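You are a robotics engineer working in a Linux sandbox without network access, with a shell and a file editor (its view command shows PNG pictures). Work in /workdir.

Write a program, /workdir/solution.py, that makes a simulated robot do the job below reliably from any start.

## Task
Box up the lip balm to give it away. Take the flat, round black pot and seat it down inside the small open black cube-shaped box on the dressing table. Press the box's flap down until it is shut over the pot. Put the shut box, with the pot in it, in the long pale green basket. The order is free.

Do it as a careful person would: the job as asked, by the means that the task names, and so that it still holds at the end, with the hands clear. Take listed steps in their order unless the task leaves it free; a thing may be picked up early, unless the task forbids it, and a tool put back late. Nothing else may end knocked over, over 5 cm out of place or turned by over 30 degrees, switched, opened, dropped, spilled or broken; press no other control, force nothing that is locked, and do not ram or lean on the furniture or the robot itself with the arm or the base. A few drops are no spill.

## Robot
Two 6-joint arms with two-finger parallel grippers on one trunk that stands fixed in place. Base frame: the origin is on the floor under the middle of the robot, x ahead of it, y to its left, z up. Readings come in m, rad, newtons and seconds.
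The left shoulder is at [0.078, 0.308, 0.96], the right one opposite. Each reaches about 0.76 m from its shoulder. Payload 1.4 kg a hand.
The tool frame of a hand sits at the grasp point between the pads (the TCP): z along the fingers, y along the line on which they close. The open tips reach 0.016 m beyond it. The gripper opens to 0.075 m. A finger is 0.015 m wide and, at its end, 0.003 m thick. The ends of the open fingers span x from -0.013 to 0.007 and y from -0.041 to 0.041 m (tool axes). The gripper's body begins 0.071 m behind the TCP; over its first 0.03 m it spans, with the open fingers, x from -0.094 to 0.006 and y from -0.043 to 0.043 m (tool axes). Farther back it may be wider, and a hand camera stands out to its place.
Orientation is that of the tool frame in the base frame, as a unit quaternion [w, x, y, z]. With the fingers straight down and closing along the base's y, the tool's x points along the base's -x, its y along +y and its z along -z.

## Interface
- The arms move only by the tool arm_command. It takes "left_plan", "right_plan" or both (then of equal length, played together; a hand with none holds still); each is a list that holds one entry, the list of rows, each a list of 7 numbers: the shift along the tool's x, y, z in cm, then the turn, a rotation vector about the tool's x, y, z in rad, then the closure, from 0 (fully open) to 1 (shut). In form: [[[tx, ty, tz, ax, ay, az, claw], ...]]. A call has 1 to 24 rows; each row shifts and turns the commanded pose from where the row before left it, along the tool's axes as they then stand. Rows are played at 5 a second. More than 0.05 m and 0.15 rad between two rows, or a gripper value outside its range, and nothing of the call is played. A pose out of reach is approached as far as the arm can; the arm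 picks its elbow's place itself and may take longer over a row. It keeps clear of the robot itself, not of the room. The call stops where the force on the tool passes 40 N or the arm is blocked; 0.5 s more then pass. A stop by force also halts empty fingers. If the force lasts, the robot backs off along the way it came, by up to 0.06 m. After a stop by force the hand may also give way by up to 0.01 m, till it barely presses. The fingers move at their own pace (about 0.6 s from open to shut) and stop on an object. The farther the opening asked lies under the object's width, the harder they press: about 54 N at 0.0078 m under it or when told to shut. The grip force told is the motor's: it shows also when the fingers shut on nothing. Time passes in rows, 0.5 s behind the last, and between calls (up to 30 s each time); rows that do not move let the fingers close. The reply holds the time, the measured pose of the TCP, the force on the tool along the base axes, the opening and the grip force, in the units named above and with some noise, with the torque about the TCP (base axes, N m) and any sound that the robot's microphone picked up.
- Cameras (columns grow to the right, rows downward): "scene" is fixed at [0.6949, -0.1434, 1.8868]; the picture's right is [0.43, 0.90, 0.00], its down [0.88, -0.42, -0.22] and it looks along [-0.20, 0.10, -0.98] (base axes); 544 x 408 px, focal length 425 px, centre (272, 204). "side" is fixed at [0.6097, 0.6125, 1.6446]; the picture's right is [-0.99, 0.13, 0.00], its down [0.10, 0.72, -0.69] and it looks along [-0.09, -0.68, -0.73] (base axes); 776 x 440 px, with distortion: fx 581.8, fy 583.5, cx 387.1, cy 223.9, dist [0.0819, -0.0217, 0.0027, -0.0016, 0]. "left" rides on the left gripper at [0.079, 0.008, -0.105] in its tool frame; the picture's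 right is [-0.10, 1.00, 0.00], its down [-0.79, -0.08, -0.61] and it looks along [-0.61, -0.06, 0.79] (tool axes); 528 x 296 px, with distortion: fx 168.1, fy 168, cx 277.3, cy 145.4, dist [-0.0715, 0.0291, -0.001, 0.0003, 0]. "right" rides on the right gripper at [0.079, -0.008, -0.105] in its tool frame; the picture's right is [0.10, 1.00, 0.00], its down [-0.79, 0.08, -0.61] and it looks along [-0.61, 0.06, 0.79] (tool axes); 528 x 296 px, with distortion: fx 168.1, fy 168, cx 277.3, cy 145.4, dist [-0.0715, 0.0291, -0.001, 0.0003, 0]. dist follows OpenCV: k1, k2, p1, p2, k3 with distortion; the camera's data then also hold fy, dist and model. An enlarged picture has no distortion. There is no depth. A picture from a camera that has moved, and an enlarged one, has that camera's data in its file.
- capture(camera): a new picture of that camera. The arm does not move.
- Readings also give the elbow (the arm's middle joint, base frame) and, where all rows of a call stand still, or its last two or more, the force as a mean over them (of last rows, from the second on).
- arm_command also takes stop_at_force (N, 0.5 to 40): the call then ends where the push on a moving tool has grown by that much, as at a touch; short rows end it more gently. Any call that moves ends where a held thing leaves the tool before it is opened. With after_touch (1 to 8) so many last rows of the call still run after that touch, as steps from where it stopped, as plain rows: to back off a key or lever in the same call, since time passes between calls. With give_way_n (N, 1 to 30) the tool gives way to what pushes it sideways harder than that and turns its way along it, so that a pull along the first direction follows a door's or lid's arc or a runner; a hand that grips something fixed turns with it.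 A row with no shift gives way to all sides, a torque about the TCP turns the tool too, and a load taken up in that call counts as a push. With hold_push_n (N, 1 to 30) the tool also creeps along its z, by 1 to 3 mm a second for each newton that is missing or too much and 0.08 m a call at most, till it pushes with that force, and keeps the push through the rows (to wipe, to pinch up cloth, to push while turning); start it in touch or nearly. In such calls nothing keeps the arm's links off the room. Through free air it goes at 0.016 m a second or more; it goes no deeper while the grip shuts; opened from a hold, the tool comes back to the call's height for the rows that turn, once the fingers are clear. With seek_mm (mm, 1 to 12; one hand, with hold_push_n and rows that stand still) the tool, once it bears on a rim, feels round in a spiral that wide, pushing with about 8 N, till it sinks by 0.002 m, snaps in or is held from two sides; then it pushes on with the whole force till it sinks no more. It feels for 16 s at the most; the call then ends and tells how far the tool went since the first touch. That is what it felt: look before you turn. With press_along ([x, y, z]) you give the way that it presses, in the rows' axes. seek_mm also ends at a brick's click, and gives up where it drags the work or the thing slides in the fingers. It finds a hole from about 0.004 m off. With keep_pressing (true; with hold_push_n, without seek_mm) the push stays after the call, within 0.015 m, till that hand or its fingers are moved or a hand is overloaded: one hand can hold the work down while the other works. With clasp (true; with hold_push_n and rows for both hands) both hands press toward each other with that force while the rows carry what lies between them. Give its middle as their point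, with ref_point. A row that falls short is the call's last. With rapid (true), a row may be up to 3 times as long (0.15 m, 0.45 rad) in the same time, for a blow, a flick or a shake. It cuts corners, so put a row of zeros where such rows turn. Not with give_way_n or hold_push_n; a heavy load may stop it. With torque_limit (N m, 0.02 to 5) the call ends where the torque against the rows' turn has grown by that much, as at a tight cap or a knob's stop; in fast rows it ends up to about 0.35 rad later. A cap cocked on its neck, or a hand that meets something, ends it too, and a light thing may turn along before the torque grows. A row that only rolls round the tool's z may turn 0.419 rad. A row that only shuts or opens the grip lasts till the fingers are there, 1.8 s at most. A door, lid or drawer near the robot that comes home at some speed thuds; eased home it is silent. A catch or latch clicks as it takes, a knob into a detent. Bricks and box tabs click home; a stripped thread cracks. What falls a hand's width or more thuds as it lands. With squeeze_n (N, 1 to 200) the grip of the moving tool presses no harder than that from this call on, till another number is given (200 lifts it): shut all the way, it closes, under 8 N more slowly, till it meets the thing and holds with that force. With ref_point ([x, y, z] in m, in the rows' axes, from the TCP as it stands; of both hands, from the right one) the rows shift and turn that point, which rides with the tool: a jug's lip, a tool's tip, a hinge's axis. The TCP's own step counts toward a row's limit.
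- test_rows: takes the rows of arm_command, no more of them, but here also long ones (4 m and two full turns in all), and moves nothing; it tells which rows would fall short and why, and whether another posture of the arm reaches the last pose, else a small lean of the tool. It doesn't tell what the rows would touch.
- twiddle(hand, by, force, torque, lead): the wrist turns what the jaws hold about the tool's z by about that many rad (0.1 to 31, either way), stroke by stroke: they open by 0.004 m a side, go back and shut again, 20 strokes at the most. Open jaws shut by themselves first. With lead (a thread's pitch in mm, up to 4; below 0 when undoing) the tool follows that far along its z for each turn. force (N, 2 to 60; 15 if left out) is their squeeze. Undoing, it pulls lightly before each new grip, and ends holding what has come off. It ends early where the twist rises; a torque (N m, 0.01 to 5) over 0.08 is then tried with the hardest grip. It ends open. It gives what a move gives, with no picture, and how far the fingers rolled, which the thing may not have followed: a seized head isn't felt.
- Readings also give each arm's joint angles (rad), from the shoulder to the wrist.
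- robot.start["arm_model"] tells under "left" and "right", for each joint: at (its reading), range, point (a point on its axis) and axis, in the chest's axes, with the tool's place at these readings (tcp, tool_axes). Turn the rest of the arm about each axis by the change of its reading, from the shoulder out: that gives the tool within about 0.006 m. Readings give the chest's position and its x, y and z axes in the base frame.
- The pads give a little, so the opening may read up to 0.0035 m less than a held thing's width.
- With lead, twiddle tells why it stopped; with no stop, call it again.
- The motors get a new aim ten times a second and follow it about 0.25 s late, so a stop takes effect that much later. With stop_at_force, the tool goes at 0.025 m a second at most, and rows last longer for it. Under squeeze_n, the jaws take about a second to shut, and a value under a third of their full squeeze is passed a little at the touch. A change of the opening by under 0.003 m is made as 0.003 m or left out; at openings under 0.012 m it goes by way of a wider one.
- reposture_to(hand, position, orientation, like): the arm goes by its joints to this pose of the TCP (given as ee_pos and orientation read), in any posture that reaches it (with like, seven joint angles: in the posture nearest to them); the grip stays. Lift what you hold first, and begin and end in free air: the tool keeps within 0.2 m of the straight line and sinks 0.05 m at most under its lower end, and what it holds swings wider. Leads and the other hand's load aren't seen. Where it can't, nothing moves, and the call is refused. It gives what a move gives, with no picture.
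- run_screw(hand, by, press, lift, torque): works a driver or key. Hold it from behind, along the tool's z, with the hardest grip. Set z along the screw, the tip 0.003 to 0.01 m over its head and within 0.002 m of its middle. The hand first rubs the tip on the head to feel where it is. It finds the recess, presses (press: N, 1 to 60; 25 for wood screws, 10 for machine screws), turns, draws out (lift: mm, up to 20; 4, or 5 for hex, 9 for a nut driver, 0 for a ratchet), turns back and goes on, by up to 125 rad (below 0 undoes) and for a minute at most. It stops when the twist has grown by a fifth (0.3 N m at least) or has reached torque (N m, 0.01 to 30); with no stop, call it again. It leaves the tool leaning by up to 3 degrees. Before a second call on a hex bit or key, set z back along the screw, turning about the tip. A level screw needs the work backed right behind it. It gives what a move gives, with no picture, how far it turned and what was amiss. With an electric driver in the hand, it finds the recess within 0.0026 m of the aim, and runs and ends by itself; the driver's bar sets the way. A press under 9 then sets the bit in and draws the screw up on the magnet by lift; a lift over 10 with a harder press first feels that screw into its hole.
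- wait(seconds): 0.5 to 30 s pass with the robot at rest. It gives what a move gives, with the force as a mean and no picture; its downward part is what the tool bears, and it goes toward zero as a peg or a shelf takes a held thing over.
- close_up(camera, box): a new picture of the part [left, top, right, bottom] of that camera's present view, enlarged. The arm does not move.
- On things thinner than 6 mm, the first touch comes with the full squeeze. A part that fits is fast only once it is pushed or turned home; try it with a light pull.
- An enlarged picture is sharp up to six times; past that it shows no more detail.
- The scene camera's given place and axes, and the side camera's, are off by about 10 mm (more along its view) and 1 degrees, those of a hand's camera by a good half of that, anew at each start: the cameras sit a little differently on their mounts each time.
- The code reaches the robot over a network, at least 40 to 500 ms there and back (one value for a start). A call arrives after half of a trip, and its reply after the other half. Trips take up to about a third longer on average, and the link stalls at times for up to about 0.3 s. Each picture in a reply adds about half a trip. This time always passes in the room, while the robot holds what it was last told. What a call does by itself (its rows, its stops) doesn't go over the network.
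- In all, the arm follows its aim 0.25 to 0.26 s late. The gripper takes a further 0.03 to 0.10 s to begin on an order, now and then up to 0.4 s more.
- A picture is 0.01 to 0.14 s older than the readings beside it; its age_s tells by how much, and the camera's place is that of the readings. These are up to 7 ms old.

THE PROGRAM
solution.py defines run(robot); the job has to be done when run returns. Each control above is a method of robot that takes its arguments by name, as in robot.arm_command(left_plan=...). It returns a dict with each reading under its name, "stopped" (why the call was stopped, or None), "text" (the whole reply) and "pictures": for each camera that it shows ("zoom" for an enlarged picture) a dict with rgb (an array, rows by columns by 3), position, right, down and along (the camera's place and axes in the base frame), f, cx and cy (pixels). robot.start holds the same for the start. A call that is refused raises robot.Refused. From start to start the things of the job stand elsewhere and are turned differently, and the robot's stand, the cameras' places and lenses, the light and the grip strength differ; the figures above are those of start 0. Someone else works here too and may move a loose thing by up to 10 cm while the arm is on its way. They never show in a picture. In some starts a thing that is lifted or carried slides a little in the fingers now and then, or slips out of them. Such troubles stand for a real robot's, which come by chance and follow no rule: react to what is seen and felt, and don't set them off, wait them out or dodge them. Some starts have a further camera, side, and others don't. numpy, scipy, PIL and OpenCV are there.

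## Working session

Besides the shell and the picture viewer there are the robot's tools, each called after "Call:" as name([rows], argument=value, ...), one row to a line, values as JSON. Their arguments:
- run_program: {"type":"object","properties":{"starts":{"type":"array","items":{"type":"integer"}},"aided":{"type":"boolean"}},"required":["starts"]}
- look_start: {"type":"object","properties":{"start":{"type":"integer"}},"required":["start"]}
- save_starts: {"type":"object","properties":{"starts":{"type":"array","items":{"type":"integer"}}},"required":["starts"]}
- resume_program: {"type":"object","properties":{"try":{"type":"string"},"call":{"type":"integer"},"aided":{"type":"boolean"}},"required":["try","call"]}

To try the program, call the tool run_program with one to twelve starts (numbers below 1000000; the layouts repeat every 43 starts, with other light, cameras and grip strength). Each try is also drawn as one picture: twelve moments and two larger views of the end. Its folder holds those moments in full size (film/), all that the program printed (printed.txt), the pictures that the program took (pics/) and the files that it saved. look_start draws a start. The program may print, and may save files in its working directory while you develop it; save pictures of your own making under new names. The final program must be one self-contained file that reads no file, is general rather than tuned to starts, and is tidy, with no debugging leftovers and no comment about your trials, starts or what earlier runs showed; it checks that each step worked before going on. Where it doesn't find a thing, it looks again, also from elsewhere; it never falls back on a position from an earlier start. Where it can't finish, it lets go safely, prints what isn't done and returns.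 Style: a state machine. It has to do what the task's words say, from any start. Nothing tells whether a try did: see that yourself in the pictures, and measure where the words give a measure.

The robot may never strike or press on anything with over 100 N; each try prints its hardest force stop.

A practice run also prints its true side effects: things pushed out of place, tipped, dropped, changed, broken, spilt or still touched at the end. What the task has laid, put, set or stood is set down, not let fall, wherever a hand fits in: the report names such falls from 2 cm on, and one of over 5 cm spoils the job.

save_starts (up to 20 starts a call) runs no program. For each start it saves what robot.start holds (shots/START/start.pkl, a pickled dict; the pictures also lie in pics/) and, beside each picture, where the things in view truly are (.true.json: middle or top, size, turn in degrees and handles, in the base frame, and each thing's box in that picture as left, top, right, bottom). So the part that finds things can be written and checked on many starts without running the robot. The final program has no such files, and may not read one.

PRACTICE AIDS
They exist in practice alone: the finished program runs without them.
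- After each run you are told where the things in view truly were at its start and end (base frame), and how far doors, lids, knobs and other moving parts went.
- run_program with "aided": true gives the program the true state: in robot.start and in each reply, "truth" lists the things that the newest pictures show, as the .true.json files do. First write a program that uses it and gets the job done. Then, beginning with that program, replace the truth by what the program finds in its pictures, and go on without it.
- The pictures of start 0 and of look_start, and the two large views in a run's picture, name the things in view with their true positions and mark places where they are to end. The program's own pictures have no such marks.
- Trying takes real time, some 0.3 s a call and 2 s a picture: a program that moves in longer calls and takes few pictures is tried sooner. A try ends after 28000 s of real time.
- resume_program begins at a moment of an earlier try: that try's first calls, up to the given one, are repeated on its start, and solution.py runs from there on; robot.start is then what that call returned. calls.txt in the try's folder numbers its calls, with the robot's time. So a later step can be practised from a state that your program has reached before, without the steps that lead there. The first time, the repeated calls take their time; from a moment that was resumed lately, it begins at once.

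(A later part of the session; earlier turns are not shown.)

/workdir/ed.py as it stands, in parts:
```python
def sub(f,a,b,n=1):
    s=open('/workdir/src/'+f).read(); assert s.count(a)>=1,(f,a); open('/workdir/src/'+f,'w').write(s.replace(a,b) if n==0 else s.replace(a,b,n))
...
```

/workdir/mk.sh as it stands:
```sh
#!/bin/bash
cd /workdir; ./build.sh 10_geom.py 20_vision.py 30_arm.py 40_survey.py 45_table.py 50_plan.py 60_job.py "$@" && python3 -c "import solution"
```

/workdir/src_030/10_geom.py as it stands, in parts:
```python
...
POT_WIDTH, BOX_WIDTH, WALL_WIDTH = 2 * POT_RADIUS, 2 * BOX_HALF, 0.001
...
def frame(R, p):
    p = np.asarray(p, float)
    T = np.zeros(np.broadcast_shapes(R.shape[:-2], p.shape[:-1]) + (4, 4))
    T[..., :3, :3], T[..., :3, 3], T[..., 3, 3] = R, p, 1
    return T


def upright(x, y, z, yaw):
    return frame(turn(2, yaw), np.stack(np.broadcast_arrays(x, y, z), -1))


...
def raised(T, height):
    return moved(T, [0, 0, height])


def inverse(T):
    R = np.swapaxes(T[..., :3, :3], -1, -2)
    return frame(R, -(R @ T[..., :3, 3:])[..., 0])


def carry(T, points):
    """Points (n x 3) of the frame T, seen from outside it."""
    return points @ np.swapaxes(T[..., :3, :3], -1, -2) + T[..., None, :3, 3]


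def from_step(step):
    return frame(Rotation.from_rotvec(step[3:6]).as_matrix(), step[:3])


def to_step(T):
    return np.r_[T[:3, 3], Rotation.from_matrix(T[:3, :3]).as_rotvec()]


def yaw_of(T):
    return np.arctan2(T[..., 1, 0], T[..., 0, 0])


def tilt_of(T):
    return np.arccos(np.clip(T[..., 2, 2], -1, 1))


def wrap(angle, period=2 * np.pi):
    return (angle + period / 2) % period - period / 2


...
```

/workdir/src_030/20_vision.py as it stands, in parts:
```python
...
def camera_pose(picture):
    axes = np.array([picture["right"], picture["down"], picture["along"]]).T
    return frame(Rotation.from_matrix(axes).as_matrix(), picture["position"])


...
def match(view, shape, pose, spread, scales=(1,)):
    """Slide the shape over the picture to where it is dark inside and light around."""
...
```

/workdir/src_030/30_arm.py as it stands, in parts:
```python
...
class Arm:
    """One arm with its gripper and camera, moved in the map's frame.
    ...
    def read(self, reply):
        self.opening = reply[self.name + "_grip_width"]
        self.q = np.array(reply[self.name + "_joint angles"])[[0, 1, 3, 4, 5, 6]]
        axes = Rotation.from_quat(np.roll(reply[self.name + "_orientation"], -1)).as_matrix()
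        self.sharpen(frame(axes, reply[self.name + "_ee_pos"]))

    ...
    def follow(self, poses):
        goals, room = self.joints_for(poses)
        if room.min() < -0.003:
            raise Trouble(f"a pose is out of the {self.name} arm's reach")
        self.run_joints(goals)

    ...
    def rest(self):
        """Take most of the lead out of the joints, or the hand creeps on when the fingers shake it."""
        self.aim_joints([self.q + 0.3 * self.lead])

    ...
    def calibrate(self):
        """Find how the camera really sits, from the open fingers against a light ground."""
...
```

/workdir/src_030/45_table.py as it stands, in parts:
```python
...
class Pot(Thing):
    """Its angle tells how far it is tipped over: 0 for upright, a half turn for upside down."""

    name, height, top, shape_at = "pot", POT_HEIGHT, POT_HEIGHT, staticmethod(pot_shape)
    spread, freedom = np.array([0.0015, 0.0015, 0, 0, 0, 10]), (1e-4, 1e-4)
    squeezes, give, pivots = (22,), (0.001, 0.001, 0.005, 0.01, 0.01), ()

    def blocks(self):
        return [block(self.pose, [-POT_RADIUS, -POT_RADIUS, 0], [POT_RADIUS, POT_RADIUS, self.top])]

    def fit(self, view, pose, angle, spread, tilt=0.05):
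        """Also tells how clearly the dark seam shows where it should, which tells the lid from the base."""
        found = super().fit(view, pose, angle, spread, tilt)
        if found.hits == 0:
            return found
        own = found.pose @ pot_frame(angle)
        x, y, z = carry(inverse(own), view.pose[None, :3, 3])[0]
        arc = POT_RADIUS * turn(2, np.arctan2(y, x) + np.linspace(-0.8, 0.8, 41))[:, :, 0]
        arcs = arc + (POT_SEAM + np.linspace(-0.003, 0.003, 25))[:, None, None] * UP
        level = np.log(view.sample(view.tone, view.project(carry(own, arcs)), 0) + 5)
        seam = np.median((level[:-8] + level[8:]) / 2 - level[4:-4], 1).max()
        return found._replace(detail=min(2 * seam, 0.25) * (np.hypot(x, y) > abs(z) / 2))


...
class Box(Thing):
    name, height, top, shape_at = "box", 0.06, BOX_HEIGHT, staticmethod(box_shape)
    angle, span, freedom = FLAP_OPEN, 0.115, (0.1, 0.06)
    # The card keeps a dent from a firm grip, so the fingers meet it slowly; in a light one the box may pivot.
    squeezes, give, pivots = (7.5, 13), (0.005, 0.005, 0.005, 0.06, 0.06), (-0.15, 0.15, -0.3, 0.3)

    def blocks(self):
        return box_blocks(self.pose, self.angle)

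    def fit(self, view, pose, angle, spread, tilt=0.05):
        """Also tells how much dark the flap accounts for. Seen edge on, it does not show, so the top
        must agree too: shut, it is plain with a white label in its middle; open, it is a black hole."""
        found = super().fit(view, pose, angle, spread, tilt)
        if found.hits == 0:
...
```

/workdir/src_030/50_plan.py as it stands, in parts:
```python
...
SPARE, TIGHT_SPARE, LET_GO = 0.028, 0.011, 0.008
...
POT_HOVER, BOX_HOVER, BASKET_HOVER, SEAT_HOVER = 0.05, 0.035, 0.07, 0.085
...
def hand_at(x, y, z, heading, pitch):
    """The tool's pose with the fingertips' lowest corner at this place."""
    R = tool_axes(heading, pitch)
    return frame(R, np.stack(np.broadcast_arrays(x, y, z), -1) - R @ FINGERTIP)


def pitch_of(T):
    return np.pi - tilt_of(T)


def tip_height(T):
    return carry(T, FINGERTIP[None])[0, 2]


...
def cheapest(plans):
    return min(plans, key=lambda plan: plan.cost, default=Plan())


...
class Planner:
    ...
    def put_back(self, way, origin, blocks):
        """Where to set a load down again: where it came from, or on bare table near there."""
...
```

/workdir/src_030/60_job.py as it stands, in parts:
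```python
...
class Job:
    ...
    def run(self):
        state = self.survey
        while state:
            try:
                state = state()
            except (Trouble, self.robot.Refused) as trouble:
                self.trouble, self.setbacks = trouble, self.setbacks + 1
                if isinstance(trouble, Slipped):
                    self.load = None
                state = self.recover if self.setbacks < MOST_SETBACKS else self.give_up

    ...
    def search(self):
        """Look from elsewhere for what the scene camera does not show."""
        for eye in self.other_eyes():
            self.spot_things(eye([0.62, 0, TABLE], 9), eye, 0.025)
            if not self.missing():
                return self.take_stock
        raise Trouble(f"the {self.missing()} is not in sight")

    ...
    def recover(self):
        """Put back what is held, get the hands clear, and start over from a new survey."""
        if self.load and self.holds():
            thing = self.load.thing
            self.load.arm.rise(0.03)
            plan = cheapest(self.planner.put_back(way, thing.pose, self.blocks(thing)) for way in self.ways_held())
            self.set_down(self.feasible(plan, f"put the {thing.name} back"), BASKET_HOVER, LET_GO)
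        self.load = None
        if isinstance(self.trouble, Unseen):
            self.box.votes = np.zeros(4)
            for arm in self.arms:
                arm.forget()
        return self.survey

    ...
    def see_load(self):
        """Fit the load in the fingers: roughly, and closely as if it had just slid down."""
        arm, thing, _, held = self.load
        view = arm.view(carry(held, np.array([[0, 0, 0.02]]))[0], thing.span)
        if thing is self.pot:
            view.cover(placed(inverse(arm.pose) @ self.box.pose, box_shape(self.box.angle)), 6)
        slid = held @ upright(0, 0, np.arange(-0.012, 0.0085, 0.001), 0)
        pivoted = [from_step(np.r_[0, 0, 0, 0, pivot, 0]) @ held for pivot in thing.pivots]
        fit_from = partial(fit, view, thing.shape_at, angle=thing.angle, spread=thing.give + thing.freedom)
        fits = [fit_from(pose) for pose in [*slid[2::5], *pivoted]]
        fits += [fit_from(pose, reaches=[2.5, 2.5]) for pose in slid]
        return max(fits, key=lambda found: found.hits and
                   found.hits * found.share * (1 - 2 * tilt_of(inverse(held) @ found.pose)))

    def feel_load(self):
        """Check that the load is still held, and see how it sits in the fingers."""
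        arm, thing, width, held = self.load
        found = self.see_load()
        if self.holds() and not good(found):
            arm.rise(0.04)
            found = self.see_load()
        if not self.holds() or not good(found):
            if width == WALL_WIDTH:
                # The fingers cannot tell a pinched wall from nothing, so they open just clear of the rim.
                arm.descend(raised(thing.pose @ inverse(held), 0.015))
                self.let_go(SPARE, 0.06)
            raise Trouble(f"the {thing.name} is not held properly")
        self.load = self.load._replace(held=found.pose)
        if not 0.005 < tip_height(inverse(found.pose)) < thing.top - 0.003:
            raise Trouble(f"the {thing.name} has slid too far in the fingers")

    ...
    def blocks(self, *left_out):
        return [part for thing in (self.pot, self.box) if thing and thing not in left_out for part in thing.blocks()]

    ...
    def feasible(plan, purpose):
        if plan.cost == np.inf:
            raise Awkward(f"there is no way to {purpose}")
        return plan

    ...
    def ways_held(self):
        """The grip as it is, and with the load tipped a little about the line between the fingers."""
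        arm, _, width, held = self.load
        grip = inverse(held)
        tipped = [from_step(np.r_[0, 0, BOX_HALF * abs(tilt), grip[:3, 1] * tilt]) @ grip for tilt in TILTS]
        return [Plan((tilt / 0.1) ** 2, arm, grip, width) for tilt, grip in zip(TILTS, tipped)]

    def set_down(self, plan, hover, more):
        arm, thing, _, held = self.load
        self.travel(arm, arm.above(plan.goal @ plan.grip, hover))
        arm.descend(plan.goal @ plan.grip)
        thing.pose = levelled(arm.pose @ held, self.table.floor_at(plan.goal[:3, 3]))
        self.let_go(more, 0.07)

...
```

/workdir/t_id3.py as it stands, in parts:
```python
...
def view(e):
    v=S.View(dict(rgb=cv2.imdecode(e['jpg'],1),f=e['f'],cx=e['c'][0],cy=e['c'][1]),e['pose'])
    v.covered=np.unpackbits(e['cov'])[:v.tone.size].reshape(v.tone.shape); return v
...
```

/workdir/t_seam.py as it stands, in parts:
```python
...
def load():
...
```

Call:
resume_program(try="031_start4045", call=152, aided=true)

```text
start 4045: the program crashed; ended at 340 s after 1 calls; force stops 0; side effects: cube box is still touched; cube box flap is still touched; picture: runs/033_start4045/film.png
truly, at the start (base frame, m): lip balm pot middle [0.63, 0.2, 0.764], turned -90.0 degrees; lip balm box middle [0.589, 0.0, 0.77], turned -32.0 degrees; lip balm box flap middle [0.603, 0.022, 0.813], turned to 105.0 degrees (shut 0.0, open 170.0); give away basket top [0.636, -0.353, 0.752], turned -97.0 degrees
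truly, at the end (base frame, m): lip balm pot middle [0.56, -0.043, 0.763], turned -43.0 degrees; lip balm box middle [0.561, -0.044, 0.77], turned -119.0 degrees; lip balm box flap middle [0.561, -0.044, 0.791], turned to -0.0 degrees (shut 0.0, open 170.0); give away basket top [0.636, -0.353, 0.752], turned -97.0 degrees; balm pot lid middle [0.56, -0.043, 0.773], turned -43.0 degrees; keep basket middle [0.63, 0.197, 0.778], turned -90.0 degrees; give away basket middle [0.636, -0.353, 0.778], turned -97.0 degrees; round liquid lipstick wand cap middle [0.81, 0.232, 0.758], turned -139.0 degrees; round liquid lipstick middle [0.796, 0.248, 0.758], turned -139.0 degrees; swatch tile middle [0.935, 0.143, 0.753], turned 0.0 degrees; slim liquid lipstick wand cap middle [0.26, 0.794, 0.652], turned -9.0 degrees; slim liquid lipstick wand cap middle [0.242, 0.796, 0.651], turned 17.0 degrees; slim liquid lipstick wand cap middle [0.21, 0.8, 0.652], turned 0.0 degrees
truly, parts that move: lip balm box flap turns from 0 (shut) to 170 (open) degrees: 105 at the start, -0 to 105 on the way, -0 at the end; lipstick carton flap turns from 0 (shut) to 170 (open) degrees: -0 at the start, -0 to -0 on the way, -0 at the end; lipstick carton flap turns from 0 (shut) to 170 (open) degrees: -0 at the start, -0 to -0 on the way, -0 at the end; parcel scale tare button slides from 0 (shut) to 2 (open) mm: -0 at the start, -0 to -0 on the way, -0 at the end; right unit top drawer slides from 0 (shut) to 400 (open) mm: 0 at the start, 0 to 0 on the way, 0 at the end; cooler door turns from 0 (shut) to 115 (open) degrees: 0 at the start, 0 to 0 on the way, 0 at the end
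339.5 [0.5615, -0.0528, 0.8006] [0.201, -0.483, 0.846, 0.104] 0.0424 8.3 [0.428, 1.082, 0.0, 0.913, 0.754, 1.33, -0.562]
    lip balm box [0.561, -0.044, 0.77] -119.0 0 [0.75, 0.79]
    give away basket [0.636, -0.353, 0.778] -97.0 0 [0.75, 0.806]
Traceback (most recent call last):
  File "solution.py", line 10, in run
    show(robot.capture(camera="scene"))
    ~~~~^^^^^^^^^^^^^^^^^^^^^^^^^^^^^^^
  File "solution.py", line 4, in show
    print(r["t"], r["right_ee_pos"], r["right_orientation"], r["right_grip_width"], r["right_finger_force"], r["right_joint angles"])
          ~^^^^^
KeyError: 't'
```

```bash
cd /workdir && cat > solution.py <<'E'
def show(r):
    print(*[r.get(k) for k in ("t", "right_ee_pos", "right_orientation", "right_grip_width", "right_finger_force", "right_joint angles")])
    for t in r.get("truth", []):
        if t["name"] in ("lip balm box", "give away basket") and "centre" in t:
            print("   ", t["name"], t["centre"], t["yaw"], t.get("tilt"), t.get("foot_top_z"))
def run(robot):
    show(robot.start)
    show(robot.capture(camera="right"))
    show(robot.capture(camera="side"))
E
```

```text
(no output)
```

Call:
resume_program(try="031_start4045", call=150, aided=true)

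```text
start 4045: the program ran to its end; ended at 338 s after 2 calls; force stops 0; side effects: cube box is still touched; cube box flap is still touched; picture: runs/034_start4045/film.png
truly, at the start (base frame, m): lip balm pot middle [0.63, 0.2, 0.764], turned -90.0 degrees; lip balm box middle [0.589, 0.0, 0.77], turned -32.0 degrees; lip balm box flap middle [0.603, 0.022, 0.813], turned to 105.0 degrees (shut 0.0, open 170.0); give away basket top [0.636, -0.353, 0.752], turned -97.0 degrees
truly, at the end (base frame, m): lip balm box middle [0.558, -0.05, 0.77], turned -120.0 degrees; lip balm box flap middle [0.558, -0.05, 0.791], turned to 0.0 degrees (shut 0.0, open 170.0); give away basket top [0.636, -0.353, 0.752], turned -97.0 degrees; keep basket middle [0.63, 0.197, 0.778], turned -90.0 degrees; give away basket middle [0.636, -0.353, 0.778], turned -97.0 degrees; round liquid lipstick wand cap middle [0.81, 0.232, 0.758], turned -139.0 degrees; round liquid lipstick middle [0.796, 0.248, 0.758], turned -139.0 degrees; swatch tile middle [0.935, 0.143, 0.753], turned 0.0 degrees; slim liquid lipstick wand cap middle [0.26, 0.794, 0.652], turned -9.0 degrees; slim liquid lipstick wand cap middle [0.242, 0.796, 0.651], turned 17.0 degrees; slim liquid lipstick wand cap middle [0.21, 0.8, 0.652], turned 0.0 degrees
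truly, parts that move: lip balm box flap turns from 0 (shut) to 170 (open) degrees: 105 at the start, -0 to 105 on the way, 0 at the end; lipstick carton flap turns from 0 (shut) to 170 (open) degrees: -0 at the start, -0 to -0 on the way, -0 at the end; lipstick carton flap turns from 0 (shut) to 170 (open) degrees: -0 at the start, -0 to -0 on the way, -0 at the end; parcel scale tare button slides from 0 (shut) to 2 (open) mm: -0 at the start, -0 to -0 on the way, -0 at the end; right unit top drawer slides from 0 (shut) to 400 (open) mm: 0 at the start, 0 to 0 on the way, 0 at the end; cooler door turns from 0 (shut) to 115 (open) degrees: 0 at the start, 0 to 0 on the way, 0 at the end
337.4 [0.5629, -0.0521, 0.7769] [0.193, -0.482, 0.848, 0.106] 0.0424 8.8 [0.428, 1.143, 0.0, 0.885, 0.737, 1.33, -0.559]
    lip balm box [0.558, -0.05, 0.77] -120.0 0 [0.75, 0.79]
    give away basket [0.636, -0.353, 0.778] -97.0 0 [0.75, 0.806]
None None None None None None
    lip balm box [0.558, -0.05, 0.77] -120.0 0 [0.75, 0.79]
    give away basket [0.636, -0.353, 0.778] -97.0 0 [0.75, 0.806]
None None None None None None
    lip balm box [0.558, -0.05, 0.77] -120.0 0 [0.75, 0.79]
    give away basket [0.636, -0.353, 0.778] -97.0 0 [0.75, 0.806]
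```

```bash
cd /workdir && cp solution_031.py solution.py && cat t_tip2.py && cat src/x_log.py && cat tr.sh tp.sh ed.py && ls runs | sed 's/_.*//' | uniq -c | tail -12
```

```text
import re,glob,sys,numpy as np
R=[]
f=lambda s:[float(x) for x in s.split()]
for d in sorted(sum((glob.glob('runs/%s_*'%p) for p in sys.argv[1:]),[])):
    try: L=open(d+'/out.txt').read().split('\n')
    except Exception: continue
    on=False
    for l in L:
        if l.startswith('  take '):
            on='take pot' in l and 'pot 90' not in l and 'pot 270' not in l; looks=0
            if on: p=int(re.search(r' p(\d+)',l)[1]); plan=f(re.search(r'tip \[([^\]]*)\]',l)[1])[2]
        if not on: continue
        if ' l pot ' in l: looks+=1
        if 'settle' in l: st=f(re.search(r'\[([^\]]*)\]',l)[1])[2]
        if 'grip moved' in l: gm=f(re.search(r'\[([^\]]*)\]',l)[1])
        if 'slid' in l:
            sl=f(re.search(r'slid \[([^\]]*)\]',l)[1]); tip=f(re.search(r'tip \[([^\]]*)\]',l)[1]); R.append((p,looks,plan,st,gm[2],sl[2],tip[2],gm[0],sl[0],tip[0],d[5:])); on=False
A=np.array([r[:-1] for r in R]); np.set_printoptions(precision=1,suppress=True,linewidth=200)
print('pitch looks plan settle gripmove slid tip | gmx slx tipx')
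for lo,hi in((0,30),(31,40),(41,70)):
    for lk in(1,2):
        B=A[(A[:,0]>=lo)&(A[:,0]<=hi)&(A[:,1]==lk)]
        if len(B): print(len(B),B.mean(0),B.std(0)[3:])
for r in sorted(R,key=lambda r:r[6])[:12]: print(r)


# ---- dev logging (not part of the final program)
import pickle,sys,time,traceback
np.set_printoptions(precision=1,suppress=True,linewidth=200)
U=np.array([1000,1000,1000,57.3,57.3,57.3]); IMS=[]; LOG=[]; DEV={'truth':{}}
def draw(view,shape,pose,covered):
    im=(255*(view.rgb/255)**.6).astype('u1').copy()
    try:
        w,n,_=outline(view,shape,pose); P=view.project(carry(pose,w@np.vstack([p.points for p in shape]))); o,c=find_edges(view,P,n,2.5)
        for p,oo,cc in zip(P,o,c): cv2.circle(im,(int(p[0]+.5),int(p[1]+.5)),1,(0,255,0) if cc and abs(oo)<.9 else (255,0,0) if cc else (0,100,255),-1)
    except Exception as e: pass
    return im
def note(im,text):
    im=cv2.resize(im,(int(im.shape[1]*222/im.shape[0]),222),interpolation=cv2.INTER_AREA)[:,:396].copy(); cv2.putText(im,f'{len(IMS)} {text}',(4,14),0,.5,(255,255,0),1); IMS.append(im)
def dump():
    for k in range(0,len(IMS),30):
        ims=IMS[k:k+30]; M=np.zeros((222*((len(ims)+4)//5),396*5,3),'u1')
        for i,im in enumerate(ims): M[222*(i//5):222*(i//5+1),396*(i%5):396*(i%5)+im.shape[1]]=im
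        cv2.imwrite(f'm{k//30}.jpg',M[...,::-1])
    pickle.dump(LOG,open('log.pkl','wb'))
FITS=[]; _fit=fit
def fit(view,shape_at,pose,angle,spread,**a):
    F=_fit(view,shape_at,pose,angle,spread,**a); FITS.append((view,shape_at,pose,angle,view.covered,F if F.hits else None,view.pose)); return F
def flush(tag):
    views=[]
    for f in FITS:
        if not any(f[0] is v for v in views): views.append(f[0])
    for v in views:
        fs=[f for f in FITS if f[0] is v]; b=max(fs,key=lambda f:f[5].share if f[5] else -1); F=b[5]
        print('    #%d %s'%(len(IMS),tag),' '.join('%.2f'%f[5].share if f[5] else '-' for f in (fs if len(fs)<12 else [b])),('hits %d fl %.0f sd %s'%(F.hits,np.degrees(F.angle),np.sqrt(np.diag(F.doubt))[:3]*1000)) if F else '')
        LOG.append(dict(n=len(IMS),tag=tag,jpg=cv2.imencode('.png',v.rgb)[1],f=v.f,c=v.centre+.5,pose=v.pose,cov=np.packbits(b[4]),guess=[(f[2],f[3]) for f in fs],fit=F and tuple(F),truth=dict(DEV['truth'])))
        note(draw(v,b[1](F.angle if F else b[3]),F.pose if F else b[2],b[4]),tag)
    FITS.clear()
def tr():
    T=DEV['truth']; return ' '.join('%s=%s'%(k.split()[-1],T[k].get('now') if 'flap' in k else (T[k].get('centre'),T[k].get('yaw'),T[k].get('tilt'))) for k in('lip balm pot','lip balm box','lip balm box flap') if k in T)
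def dd(T,arm): return 'p%.0f sw%.0f'%(np.degrees(pitch_of(T)),np.degrees(wrap(yaw_of(T)+np.pi-arm.bearing(T[:3,3]))))
def hook(cls,name,before=None,after=None):
    f=getattr(cls,name)
    def g(self,*a,**k):
        if before: before(self,*a,**k)
        try: r=f(self,*a,**k)
        except Exception as e:
            flush(name)
            if not getattr(e,'told',0): print('  !! %s in %s: %s'%(type(e).__name__,name,e)); e.told=1
            raise
        if after: after(self,r,*a,**k)
        return r
    g.__name__=name; setattr(cls,name,g)
for n in('survey','search','get_bearings','choose','move_box','fetch_pot','right_pot','drag_pot','seat_pot','shut_flap','deliver','recover','give_up','finish'):
    hook(Job,n,lambda j,n=n:print(n.upper(),'t=%.0f real=%.0f'%(DEV.get('t',0),time.time()-DEV['t0']),('%s %.1f w=%s'%(j.plan.arm.name,j.plan.cost,j.plan.width)) if n in('move_box','fetch_pot','right_pot','drag_pot','shut_flap','deliver') else ''))
def _id(j,r,*a):
    flush('scene'); b=j.box; print('  pot',j.pot and (j.pot.place*1000,round(np.degrees(j.pot.angle)),round(np.degrees(yaw_of(j.pot.pose)))),'box',b and (b.place*1000,round(np.degrees(yaw_of(b.pose))),round(np.degrees(b.angle)),b.votes is not None and b.votes*100),'packed',j.packed,'shut',j.shut,'|',tr())
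hook(Job,'spot_things',after=_id)
_fil=Box.filled
def _filled(v,p): print('    filled %.3f'%np.median(np.r_[0,v.shades(carry(p,square(.008,POT_HEIGHT)))])); return _fil(v,p)
Box.filled=staticmethod(_filled)
hook(Arm,'calibrate',after=lambda a,r:flush('cal '+a.name))
hook(Job,'sight',after=lambda j,r,arm,th,*a:flush(arm.name[0]+' '+th.name))
hook(Arm,'learn',lambda a,F,M,sp:print('      miss',to_step(inverse(M)@a.pose@F.pose)*U,'yaw %.0f'%np.degrees(yaw_of(M))))
def _fl(j): DEV['h']=j.load.held
def _fl2(j,r):
    flush('held'); g=inverse(j.load.held); print('      slid',to_step(inverse(DEV['h'])@j.load.held)*U,'tip',carry(g,FINGERTIP[None])[0]*1000,'pitch %.0f'%np.degrees(pitch_of(g)),'w %.1f'%(j.load.arm.opening*1000),tr())
hook(Job,'feel_load',_fl,_fl2)
hook(Job,'take',lambda j,p,th,h:print('  take',th.name,round(np.degrees(th.angle)),'cost %.1f w %.0f spare %.0f'%(p.cost,p.width*1000,p.spare*1000),dd(th.pose@p.grip,p.arm),'tip',carry(p.grip,FINGERTIP[None])[0]*1000))
hook(Job,'set_down',lambda j,p,h,m:print('  set_down',p.goal[:3,3]*1000,dd(p.goal@p.grip,j.load.arm),'cost %.1f tilt %.0f'%(p.cost,np.degrees(pitch_of(p.grip)-pitch_of(inverse(j.load.held))))))
hook(Job,'let_go',lambda j,*a,**k:print('  let_go at',(j.load.arm.pose@j.load.held)[:3,3]*1000,'in box',(inverse(j.box.pose)@j.load.arm.pose@j.load.held)[:3,3]*1000))
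def _st(a,r,p,t,w,n,short=0): m=a.steer(p,t)-SHOULDER*short; print('      settle',r,np.array([m[3]*200,m[4]*200,m[1]*550]),'calls',DEV['n']-DEV['n0'])
hook(Arm,'settle',lambda a,*k:DEV.update(n0=DEV['n']),_st)
def _dip(a,r,x): j=DEV['job']; print('      dip %.1f'%(x*1000),'lead %.0f'%(a.lead[1]*1000),(inverse(j.box.pose)@a.pose@(j.load.held[:,3] if j.load else np.r_[FINGERTIP,1]))[:3]*1000,a.clicked)
hook(Arm,'dip',after=_dip)
def _lp(j,r,*a): F=LOG[-1]['fit']; print('      lowered',r,F and to_step(inverse(F[0])@j.load.held)[:3]*1000,'box moved',F and to_step(inverse(j.box.pose)@j.load.arm.pose@F[0])*U,tr())
hook(Job,'lower_pot',after=_lp)
hook(Job,'over_box',after=lambda j,r:print('  over_box',dd(r,j.load.arm),'hinge rel %.0f'%np.degrees(wrap(yaw_of(j.box.pose)-yaw_of(r)-np.pi))))
hook(Planner,'lookout',after=lambda p,r,arm,pose,th,*a:print('      lookout',dd(r,arm),'tip',(carry(r,FINGERTIP[None])[0]-th.place)*1000,'low %.0f'%(1000*(carry(r,hand_points(arm.opening))[:,2].min()-th.peak))))
def _g0(a,*k): DEV['p0']=a.pose
def _g1(a,r,o,*k):
    if o==0: print('      grip moved hand',(a.pose[:3,3]-DEV['p0'][:3,3])*1000)
hook(Arm,'grip',_g0,_g1)
class Spy:
    def __init__(s,r): s.r=r; s.start=r.start; s.Refused=r.Refused
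    def __getattr__(s,n):
        def g(**k):
            r=getattr(s.r,n)(**k); DEV['n']+=1
            if 't' in r: DEV['t']=r['t']
            if 'truth' in r and r.get('pictures'): DEV['truth']={t['name']:t for t in r['truth']}
            if n=='capture': LOG.append(dict(tag='capture',pic=r['pictures']['scene'],fit=None,truth=dict(DEV['truth'])))
            if n=='arm_command':
                ex=[l for l in r['text'].split('\n') if not l.startswith(('t:','left_','right_','chest')) and 'joints allow' not in l]
                if ex: print('   says',ex)
            return r
        return g
def run(robot):
    out=sys.stdout; sys.stdout=open('out.txt','w',buffering=1); DEV.update(t0=time.time(),n=0)
    try: DEV['job']=j=Job(Spy(robot)); j.run()
    except Exception: traceback.print_exc(file=sys.stdout)
    finally: flush('end'); dump(); print('setbacks',j.setbacks,'moves',j.moves,'delivered',j.delivered,'calls',DEV['n'],file=out)
#!/bin/bash
# compact trace: states and troubles
for d in runs/$1_start${2:-*}; do echo "== $d"; awk '/^[A-Z_]+ t=/{ if($1!="SURVEY"&&$1!="RECOVER"&&$1!="CHOOSE") printf "%s ", tolower($1) (NF>3?"("substr($4,1,1)" "$5")":"") } /!!/{sub(/^ *!! /,""); printf "\n   !%d %s\n", NR, substr($0,1,130)} /^Done|^Not done|Traceback/{print substr($0,1,80)}' $d/out.txt | awk '{k=$0; sub(/![0-9]+ /,"",k); if(!(k in s)||s[k]<2) print; s[k]++}'; done
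#!/bin/bash
for d in runs/$1_start${2:-*}; do echo "== $d"; awk '/^DROP/{on=1} on&&/^SHUT_FLAP/{exit} on' $d/out.txt | grep -E "drop at|!!|^  pot|take pot|set_down|slid|Traceback|Error" | sed -e 's/ box (array.*| / | /' -e 's/ box=.*//' -e 's/array//' | cut -c1-150 | awk '!s[$0]++' | awk '/^  pot/{k=$NF $(NF-1) $(NF-2) $(NF-3); if(k==l) next; l=k} 1'; done
def sub(f,a,b,n=1):
    s=open('/workdir/src/'+f).read(); assert s.count(a)>=1,(f,a); open('/workdir/src/'+f,'w').write(s.replace(a,b) if n==0 else s.replace(a,b,n))
def between(f,a,b,new):
    s=open('/workdir/src/'+f).read(); i=s.index(a); j=s.index(b,i+1); open('/workdir/src/'+f,'w').write(s[:i]+new+s[j:])
     12 023
     12 024
     12 025
      8 026
      8 027
     12 028
      6 029
     12 030
     12 031
      1 032
      1 033
      1 034
```

```bash
cd /workdir && cat > t_tip3.py <<'E'
import re,glob,sys,numpy as np
f=lambda s:[float(x) for x in s.split()]
rows=[]
for d in sorted(sum((glob.glob('runs/%s_*'%p) for p in sys.argv[1:]),[])):
    try: L=open(d+'/out.txt').read().split('\n')
    except Exception: continue
    cur=None; st=''
    for l in L:
        if re.match(r'[A-Z_]+ t=',l):
            if cur: rows.append(cur); cur=None
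            st=l.split()[0]
        if l.startswith('  take box'):
            cur=dict(d=d[5:],st=st,w=int(re.search(r' w (\d+)',l)[1]),p=int(re.search(r' p(\d+)',l)[1]),plan=f(re.search(r'tip \[([^\]]*)\]',l)[1]),tips=[],end='ok')
        if cur is None: continue
        if 'slid [' in l:
            sl=f(re.search(r'slid \[([^\]]*)\]',l)[1]); tip=f(re.search(r'tip \[([^\]]*)\]',l)[1]); cur['tips'].append((tip[0],tip[1],tip[2],sl[2],round(np.hypot(sl[3],sl[4]))))
        if '!!' in l: cur['end']=l[5:90]
print(len(rows))
dz=np.array([r['tips'][0][2]-r['plan'][2] for r in rows if r['tips']]); print('tip-plan',np.percentile(dz,[1,5,25,50,75,90,95,99]).round(1))
dz=np.array([-r['tips'][0][3] for r in rows if r['tips']]); print('-slid z',np.percentile(dz,[1,5,25,50,75,90,95,99]).round(1))
for r in rows:
    if r['end']!='ok' or any(t[2]>r['plan'][2]+4 or t[4]>10 for t in r['tips']): print(r['d'],r['st'][:4],'w',r['w'],'p',r['p'],r['plan'],r['tips'],r['end'])
import collections
print(collections.Counter((r['w'],round(r['plan'][2])) for r in rows))
E
python3 t_tip3.py 020 021 022 023 024 025 026 027 028 029 030
```

```text
Traceback (most recent call last):
  File "/workdir/t_tip3.py", line 13, in <module>
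    cur=dict(d=d[5:],st=st,w=int(re.search(r' w (\d+)',l)[1]),p=int(re.search(r' p(\d+)',l)[1]),plan=f(re.search(r'tip \[([^\]]*)\]',l)[1]),tips=[],end='ok')
                                 ~~~~~~~~~~~~~~~~~~~~~~~~^^^
TypeError: 'NoneType' object is not subscriptable
```

```bash
cd /workdir && sed -i "s/if l.startswith('  take box'):/if l.startswith('  take box') and ' w ' in l and 'tip' in l:/" t_tip3.py && python3 t_tip3.py 020 021 022 023 024 025 026 027 028 029 030
```

```text
97
tip-plan [-7.5 -5.6 -2.4 -0.4  1.4  2.8  3.6  4.2]
-slid z [-2.3 -1.3 -0.2  0.1  0.5  1.3  2.   3.5]
026_start20 DELI w 43 p 40 [0.0, 0.0, 26.0] [] Slipped in take: the right arm was stopped: stopped in row 5 (right hand): the held t
026_start29 MOVE w 43 p 40 [-7.9, 1.4, 32.0] [] Unseen in take: the right camera does not find the box
027_start33 DELI w 43 p 50 [0.0, 8.0, 32.0] [] Slipped in take: the right arm was stopped: stopped in row 5 (right hand): the held t
027_start33 DELI w 43 p 55 [0.0, 8.0, 32.0] [(1.8, 5.3, 31.0, -2.0, 6)] Slipped in deliver: the right arm was stopped: stopped in row 10 (right hand): the he
027_start33 DELI w 43 p 50 [8.0, 0.0, 32.0] [(3.7, 0.1, 36.2, -3.9, 15), (4.1, 0.6, 34.8, 1.2, 5)] ok
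027_start4 DELI w 43 p 40 [0.0, 0.0, 26.0] [(-0.0, 1.4, 29.7, -1.3, 4), (-0.3, 2.9, 34.9, -5.3, 1)] ok
028_start1009 MOVE w 43 p 60 [-4.0, 0.0, 26.0] [] Trouble in take: the fingers missed the box
028_start2009 MOVE w 1 p 35 [-21.1, 0.0, 29.0] [] Unseen in take: the right camera does not find the box
028_start2037 DELI w 43 p 40 [0.0, 0.0, 26.0] [(-0.4, 3.0, 30.2, -1.3, 3), (-0.8, 3.8, 29.5, 0.7, 1)] ok
028_start2044 DELI w 43 p 65 [0.0, 0.0, 32.0] [(-2.1, 0.6, 28.8, 0.9, 3)] Awkward in deliver: there is no way to set the box in the basket
028_start2044 DELI w 43 p 65 [0.0, 0.0, 32.0] [(-1.6, -0.7, 28.9, 0.6, 2), (-2.4, 0.0, 28.3, 0.6, 2)] Awkward in deliver: there is no way to set the box in the basket
028_start2065 DELI w 43 p 40 [0.0, 0.0, 26.0] [(0.8, 0.8, 23.7, 0.5, 0)] Slipped in deliver: the right arm was stopped: stopped in row 12 (right hand): the he
029_start2051 MOVE w 1 p 55 [-21.1, 4.0, 32.0] [] Unseen in take: the left camera does not find the box
030_start3040 MOVE w 1 p 55 [-21.1, 4.0, 32.0] [] Trouble in feel_load: the box is not held properly
Counter({(43, 18): 33, (43, 26): 31, (43, 32): 21, (1, 32): 6, (1, 29): 5, (1, 35): 1})
```

```bash
cd /workdir && export OMP_NUM_THREADS=1 OPENBLAS_NUM_THREADS=1 && cat runs/031_start4045/pics/183_zoom.json | cut -c1-600; cat > t_4045.py <<'E'
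import json,cv2,numpy as np,types,sys
import solution as S
from solution import *
np.set_printoptions(precision=1,suppress=True,linewidth=200)
d='runs/031_start4045/pics/'
def pic(n):
    j=json.load(open(d+n+'.json')); j['rgb']=cv2.imread(d+n+'.png')[...,::-1].copy(); return j
def T(p,q): return frame(Rotation.from_quat(np.roll(q,-1)).as_matrix(),p)
p150=T([0.5629,-0.0521,0.7769],[0.193,-0.482,0.848,0.106]); p152=T([0.5615,-0.0528,0.8006],[0.201,-0.483,0.846,0.104])
class Rb:
    start={'pictures':{'right':pic('000_right')}}
    def close_up(s,**k): return {'pictures':{'zoom':pic(s.n)}}
rb=Rb(); a=object.__new__(Arm); a.robot=rb; a.name='right'; a.mount=inverse(p152)@camera_pose(pic('183_zoom')); a.calibrated=False
a.opening=0.075
m0=a.mount
for n in ('011_zoom','019_zoom'):
    if camera_pose(pic(n))[1,3]<-0.0: 
        rb.n=n; a.mount=m0; a.calibrate(); print(n,camera_pose(pic(n))[:3,3]*1000,a.calibrated,to_step(inverse(m0)@a.mount)*1000)
a.opening=0.0424; rb.n='183_zoom'
j=object.__new__(Job); j.pot=None; j.box=Box(upright(0.558,-0.05,0.75,np.radians(-30))); j.box.angle=0
for tip in (0.014,0.018,0.022):
    grip=upright(0,0,0,np.pi/2)@hand_at(0,0,tip,0,pitch_of(p150)); held=inverse(grip)
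    j.load=Load(a,j.box,BOX_WIDTH,held)
    F=j.see_load(); print(tip,F.hits,round(F.share,2),'tip',carry(inverse(F.pose),FINGERTIP[None])[0]*1000,'slid',to_step(inverse(held)@F.pose)*[1000,1000,1000,57,57,57])
E
python3 t_4045.py
```

```text
{"position": [0.507, -0.1567, 0.8601], "right": [-0.8988, 0.434, -0.0599], "down": [0.1446, 0.423, 0.8946], "along": [0.4137, 0.7955, -0.4429], "f": 348.0, "cx": 281.4, "cy": 193.0, "age_s": 0.111}
011_zoom [ 445.5 -109.2  951.9] True [ 6.4  2.  -2.7 -4.2  0.1 -8.4]
0.014 63 0.56 tip [-0.  -7.2 20.8] slid [-0.2  5.6 -7.3 -4.2  0.5  0.1]
0.018 75 0.66 tip [-0.  -8.3 23.7] slid [ -0.    3.6  -6.9 -11.1   0.2  -0.2]
0.022 118 0.91 tip [ 0.  -6.7 41.5] slid [ -0.4   3.7 -19.9  -4.1   0.5   0.3]
```

```bash
cd /workdir && cat t_held4.py; python3 - <<'E'
from ed import sub
sub('60_job.py','''        slid = held @ upright(0, 0, np.arange(-0.012, 0.0085, 0.001), 0)
''','''        depth = max(thing.top - tip_height(inverse(held)), 0.012)
        slid = held @ upright(0, 0, np.arange(0.008, -depth, -0.001), 0)
''')
sub('60_job.py','''[*slid[2::5], *pivoted]''','''[*slid[3::5], *pivoted]''')
sub('60_job.py','''        if not 0.005 < tip_height(inverse(found.pose)) < thing.top - 0.003:
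''','''        was, now = (tip_height(inverse(pose)) for pose in (held, found.pose))
        if not 0.005 < now < np.clip(was + 0.006, thing.top - thing.firm_depth, thing.top - 0.003):
''')
sub('45_table.py','''    squeezes, give, pivots = (22,), (0.001, 0.001, 0.005, 0.01, 0.01), ()
''','''    squeezes, firm_depth, give, pivots = (22,), 0.003, (0.001, 0.001, 0.005, 0.01, 0.01), ()
''')
sub('45_table.py','''    squeezes, give, pivots = (7.5, 13), (0.005, 0.005, 0.005, 0.06, 0.06), (-0.15, 0.15, -0.3, 0.3)
''','''    squeezes, firm_depth, give, pivots = (7.5, 13), 0.012, (0.005, 0.005, 0.005, 0.06, 0.06), (-0.15, 0.15, -0.3, 0.3)
''')
E
./mk.sh && python3 t_4045.py
```

```text
import sys,solution as S,numpy as np,re,pickle,glob,cv2
from multiprocessing import Pool
from functools import partial
import t_id3 as T
np.set_printoptions(precision=1,suppress=True,linewidth=200)
def cases():
    out=[]
    for d in sorted(glob.glob('runs/02[0-9]_*')+glob.glob('runs/019_*')):
        try: L=pickle.load(open(d+'/log.pkl','rb')); txt=open(d+'/out.txt').read()
        except Exception: continue
        for e in L:
            if e['tag'] not in('held','feel_load'): continue
            i=txt.index('#%d %s'%(e['n'],e['tag'])); tk=re.findall(r'  take (\w+)',txt[:i])
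            held,ang=e['guess'][0]
            if d>='runs/023': held=held@S.upright(0,0,.010,0)
            out.append((d[5:],e,tk[-1],held,ang))
    return out
def light(v,shape,pose):
    m=v.mask(S.placed(pose,shape))>v.covered
    return (v.tone[m]>.55*v.light).mean() if m.any() else 1
def one(c):
    d,e,kind,held,ang=c; v=T.view(e); th=(S.Pot if kind=='pot' else S.Box)(None)
    slid=held@S.upright(0,0,np.arange(-.012,.0055,.001),0); piv=[S.from_step(np.r_[0,0,0,0,p,0])@held for p in th.pivots]
    f=partial(S.fit,v,th.shape_at,angle=ang,spread=th.give+th.freedom)
    fits=[F for F in [f(p) for p in [*slid[2::5],*piv]]+[f(p,reaches=[2.5]*2) for p in slid] if F.hits]
    return np.array([[F.hits,S.tilt_of(S.inverse(held)@F.pose),(S.inverse(held)@F.pose)[2,3],light(v,th.shape_at(F.angle),F.pose),F.share,
        S.carry(S.inverse(F.pose),S.FINGERTIP[None])[0,2]-S.carry(S.inverse(held),S.FINGERTIP[None])[0,2]] for F in fits]).reshape(-1,6)
if __name__=='__main__':
    C=cases(); R=Pool(2).map(one,C); pickle.dump([((c[0],c[1]['n'],c[2],c[4]),r) for c,r in zip(C,R)],open('/tmp/held4.pkl','wb')); print(len(C))
011_zoom [ 445.5 -109.2  951.9] True [ 6.4  2.  -2.7 -4.2  0.1 -8.4]
0.014 117 0.91 tip [ 0.  -6.7 41.5] slid [ -0.4   3.7 -27.9  -4.1   0.5   0.3]
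0.018 118 0.91 tip [ 0.  -6.7 41.5] slid [ -0.4   3.7 -23.9  -4.1   0.5   0.3]
0.022 118 0.91 tip [ 0.  -6.7 41.5] slid [ -0.4   3.7 -19.9  -4.2   0.5   0.3]
```

```bash
cd /workdir && export OMP_NUM_THREADS=1 OPENBLAS_NUM_THREADS=1 && cat > t_held8.py <<'E'
import sys,solution as S,numpy as np,re,pickle,glob,cv2
from multiprocessing import Pool
from functools import partial
import t_id3 as T
np.set_printoptions(precision=1,suppress=True,linewidth=200)
def cases():
    out=[]
    for d in sorted(glob.glob('runs/02[3-9]_*')+glob.glob('runs/030_*')):
        try: L=pickle.load(open(d+'/log.pkl','rb')); txt=open(d+'/out.txt').read()
        except Exception: continue
        for e in L:
            if e['tag'] not in('held','feel_load'): continue
            i=txt.index('#%d %s'%(e['n'],e['tag'])); tk=re.findall(r'  take (\w+)',txt[:i])
            held,ang=e['guess'][0]
            out.append((d[5:],e,tk[-1],held@S.upright(0,0,.010,0),ang))
    return out
def one(c):
    d,e,kind,held,ang=c; v=T.view(e); th=((S.LyingPot if 1<ang<2 or 4<ang<5 else S.Pot) if kind=='pot' else S.Box)(None)
    f=partial(S.fit,v,th.shape_at,angle=ang,spread=th.give+th.freedom)
    piv=[S.from_step(np.r_[0,0,0,0,p,0])@held for p in th.pivots]; was=S.tip_height(S.inverse(held)); R=[]
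    for zs,k in((np.arange(-.012,.0085,.001),2),(np.arange(.008,-max(th.top-was,.012),-.001),3)):
        slid=held@S.upright(0,0,zs,0)
        fits=[f(p) for p in [*slid[k::5],*piv]]+[f(p,reaches=[2.5]*2) for p in slid]
        F=max(fits,key=lambda F:F.hits and F.hits*F.share*(1-2*S.tilt_of(S.inverse(held)@F.pose)))
        R+=[F.hits,F.share*100,S.tip_height(S.inverse(F.pose))*1000 if F.hits else 0]
    return np.r_[was*1000,R]
if __name__=='__main__':
    C=cases(); R=Pool(2).map(one,C); print(len(C))
    for c,r in zip(C,R):
        if abs(r[3]-r[6])>1 or (r[2]>50)!=(r[5]>50) or (c[2]=='box' and r[6]>np.clip(r[0]+6,29.6,38.6)): print(c[0],c[1]['n'],c[1]['tag'],c[2],round(c[4],1),r)
E
time python3 t_held8.py
```

```text
385
023_start149 74 held box 0 [ 26.1 150.  102.   38.1 150.  102.   38.1]
024_start237 48 held box 0 [ 26.2 125.   89.3  32.3 125.   89.3  32.3]
real	2m34.871s
user	5m1.886s
sys	0m1.067s
```

```bash
cd /workdir && python3 - <<'E'
from ed import sub
sub('60_job.py','''            thing = self.load.thing
            self.load.arm.rise(0.03)
            plan = cheapest(self.planner.put_back(way, thing.pose, self.blocks(thing)) for way in self.ways_held())
            self.set_down(self.feasible(plan, f"put the {thing.name} back"), BASKET_HOVER, LET_GO)
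''','''            arm, thing, _, held = self.load
            plans = [self.planner.put_back(way, thing.pose, self.blocks(thing)) for way in self.ways_held()]
            plan = self.feasible(cheapest(plans), f"put the {thing.name} back")
            x, y, z = (arm.pose @ held)[:3, 3] - plan.goal[:3, 3]
            # A load that is still over its place is lifted no further, as the hold on it may be poor.
            in_place = np.hypot(x, y) < 0.015 and abs(wrap(yaw_of(arm.pose @ held) - yaw_of(plan.goal))) < 0.3
            if not in_place:
                arm.rise(0.03)
            self.set_down(plan, max(z, 0) if in_place else BASKET_HOVER, LET_GO)
''')
sub('60_job.py','''                self.trouble, self.setbacks = trouble, self.setbacks + 1
''','''                print(f"Setback: {trouble}.")
                self.trouble, self.setbacks = trouble, self.setbacks + 1
''')
E
cat > src/x_slide.py <<'E'


# ---- dev: imitate a box that stays on the table while the fingers slide up
_rise=Arm.rise
def rise(a,height,slant=0):
    j=DEV['job']
    if j.load and j.load.thing is j.box and j.load.width==BOX_WIDTH and height==0.03 and DEV.get('slides',0)<2 and DEV.get('slid_shut')!=j.shut:
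        DEV['slides']=DEV.get('slides',0)+1; DEV['slid_shut']=j.shut
        was=tip_height(inverse(j.load.held)); to=np.random.default_rng(int(DEV['t']*10)).uniform(0.031,0.039); print('  FORCED slide',was,to)
        if to-was>0.006:
            a.grip(BOX_WIDTH+0.006); a.follow(raised(a.pose,to-was)[None]); a.rest(); a.grip(0,7.5); a.grip(0,13)
            if to<0.035: _rise(a,0.02)
            return
    _rise(a,height,slant)
Arm.rise=rise
E
./mk.sh x_log.py x_slide.py && echo ok
```

```text
ok
```

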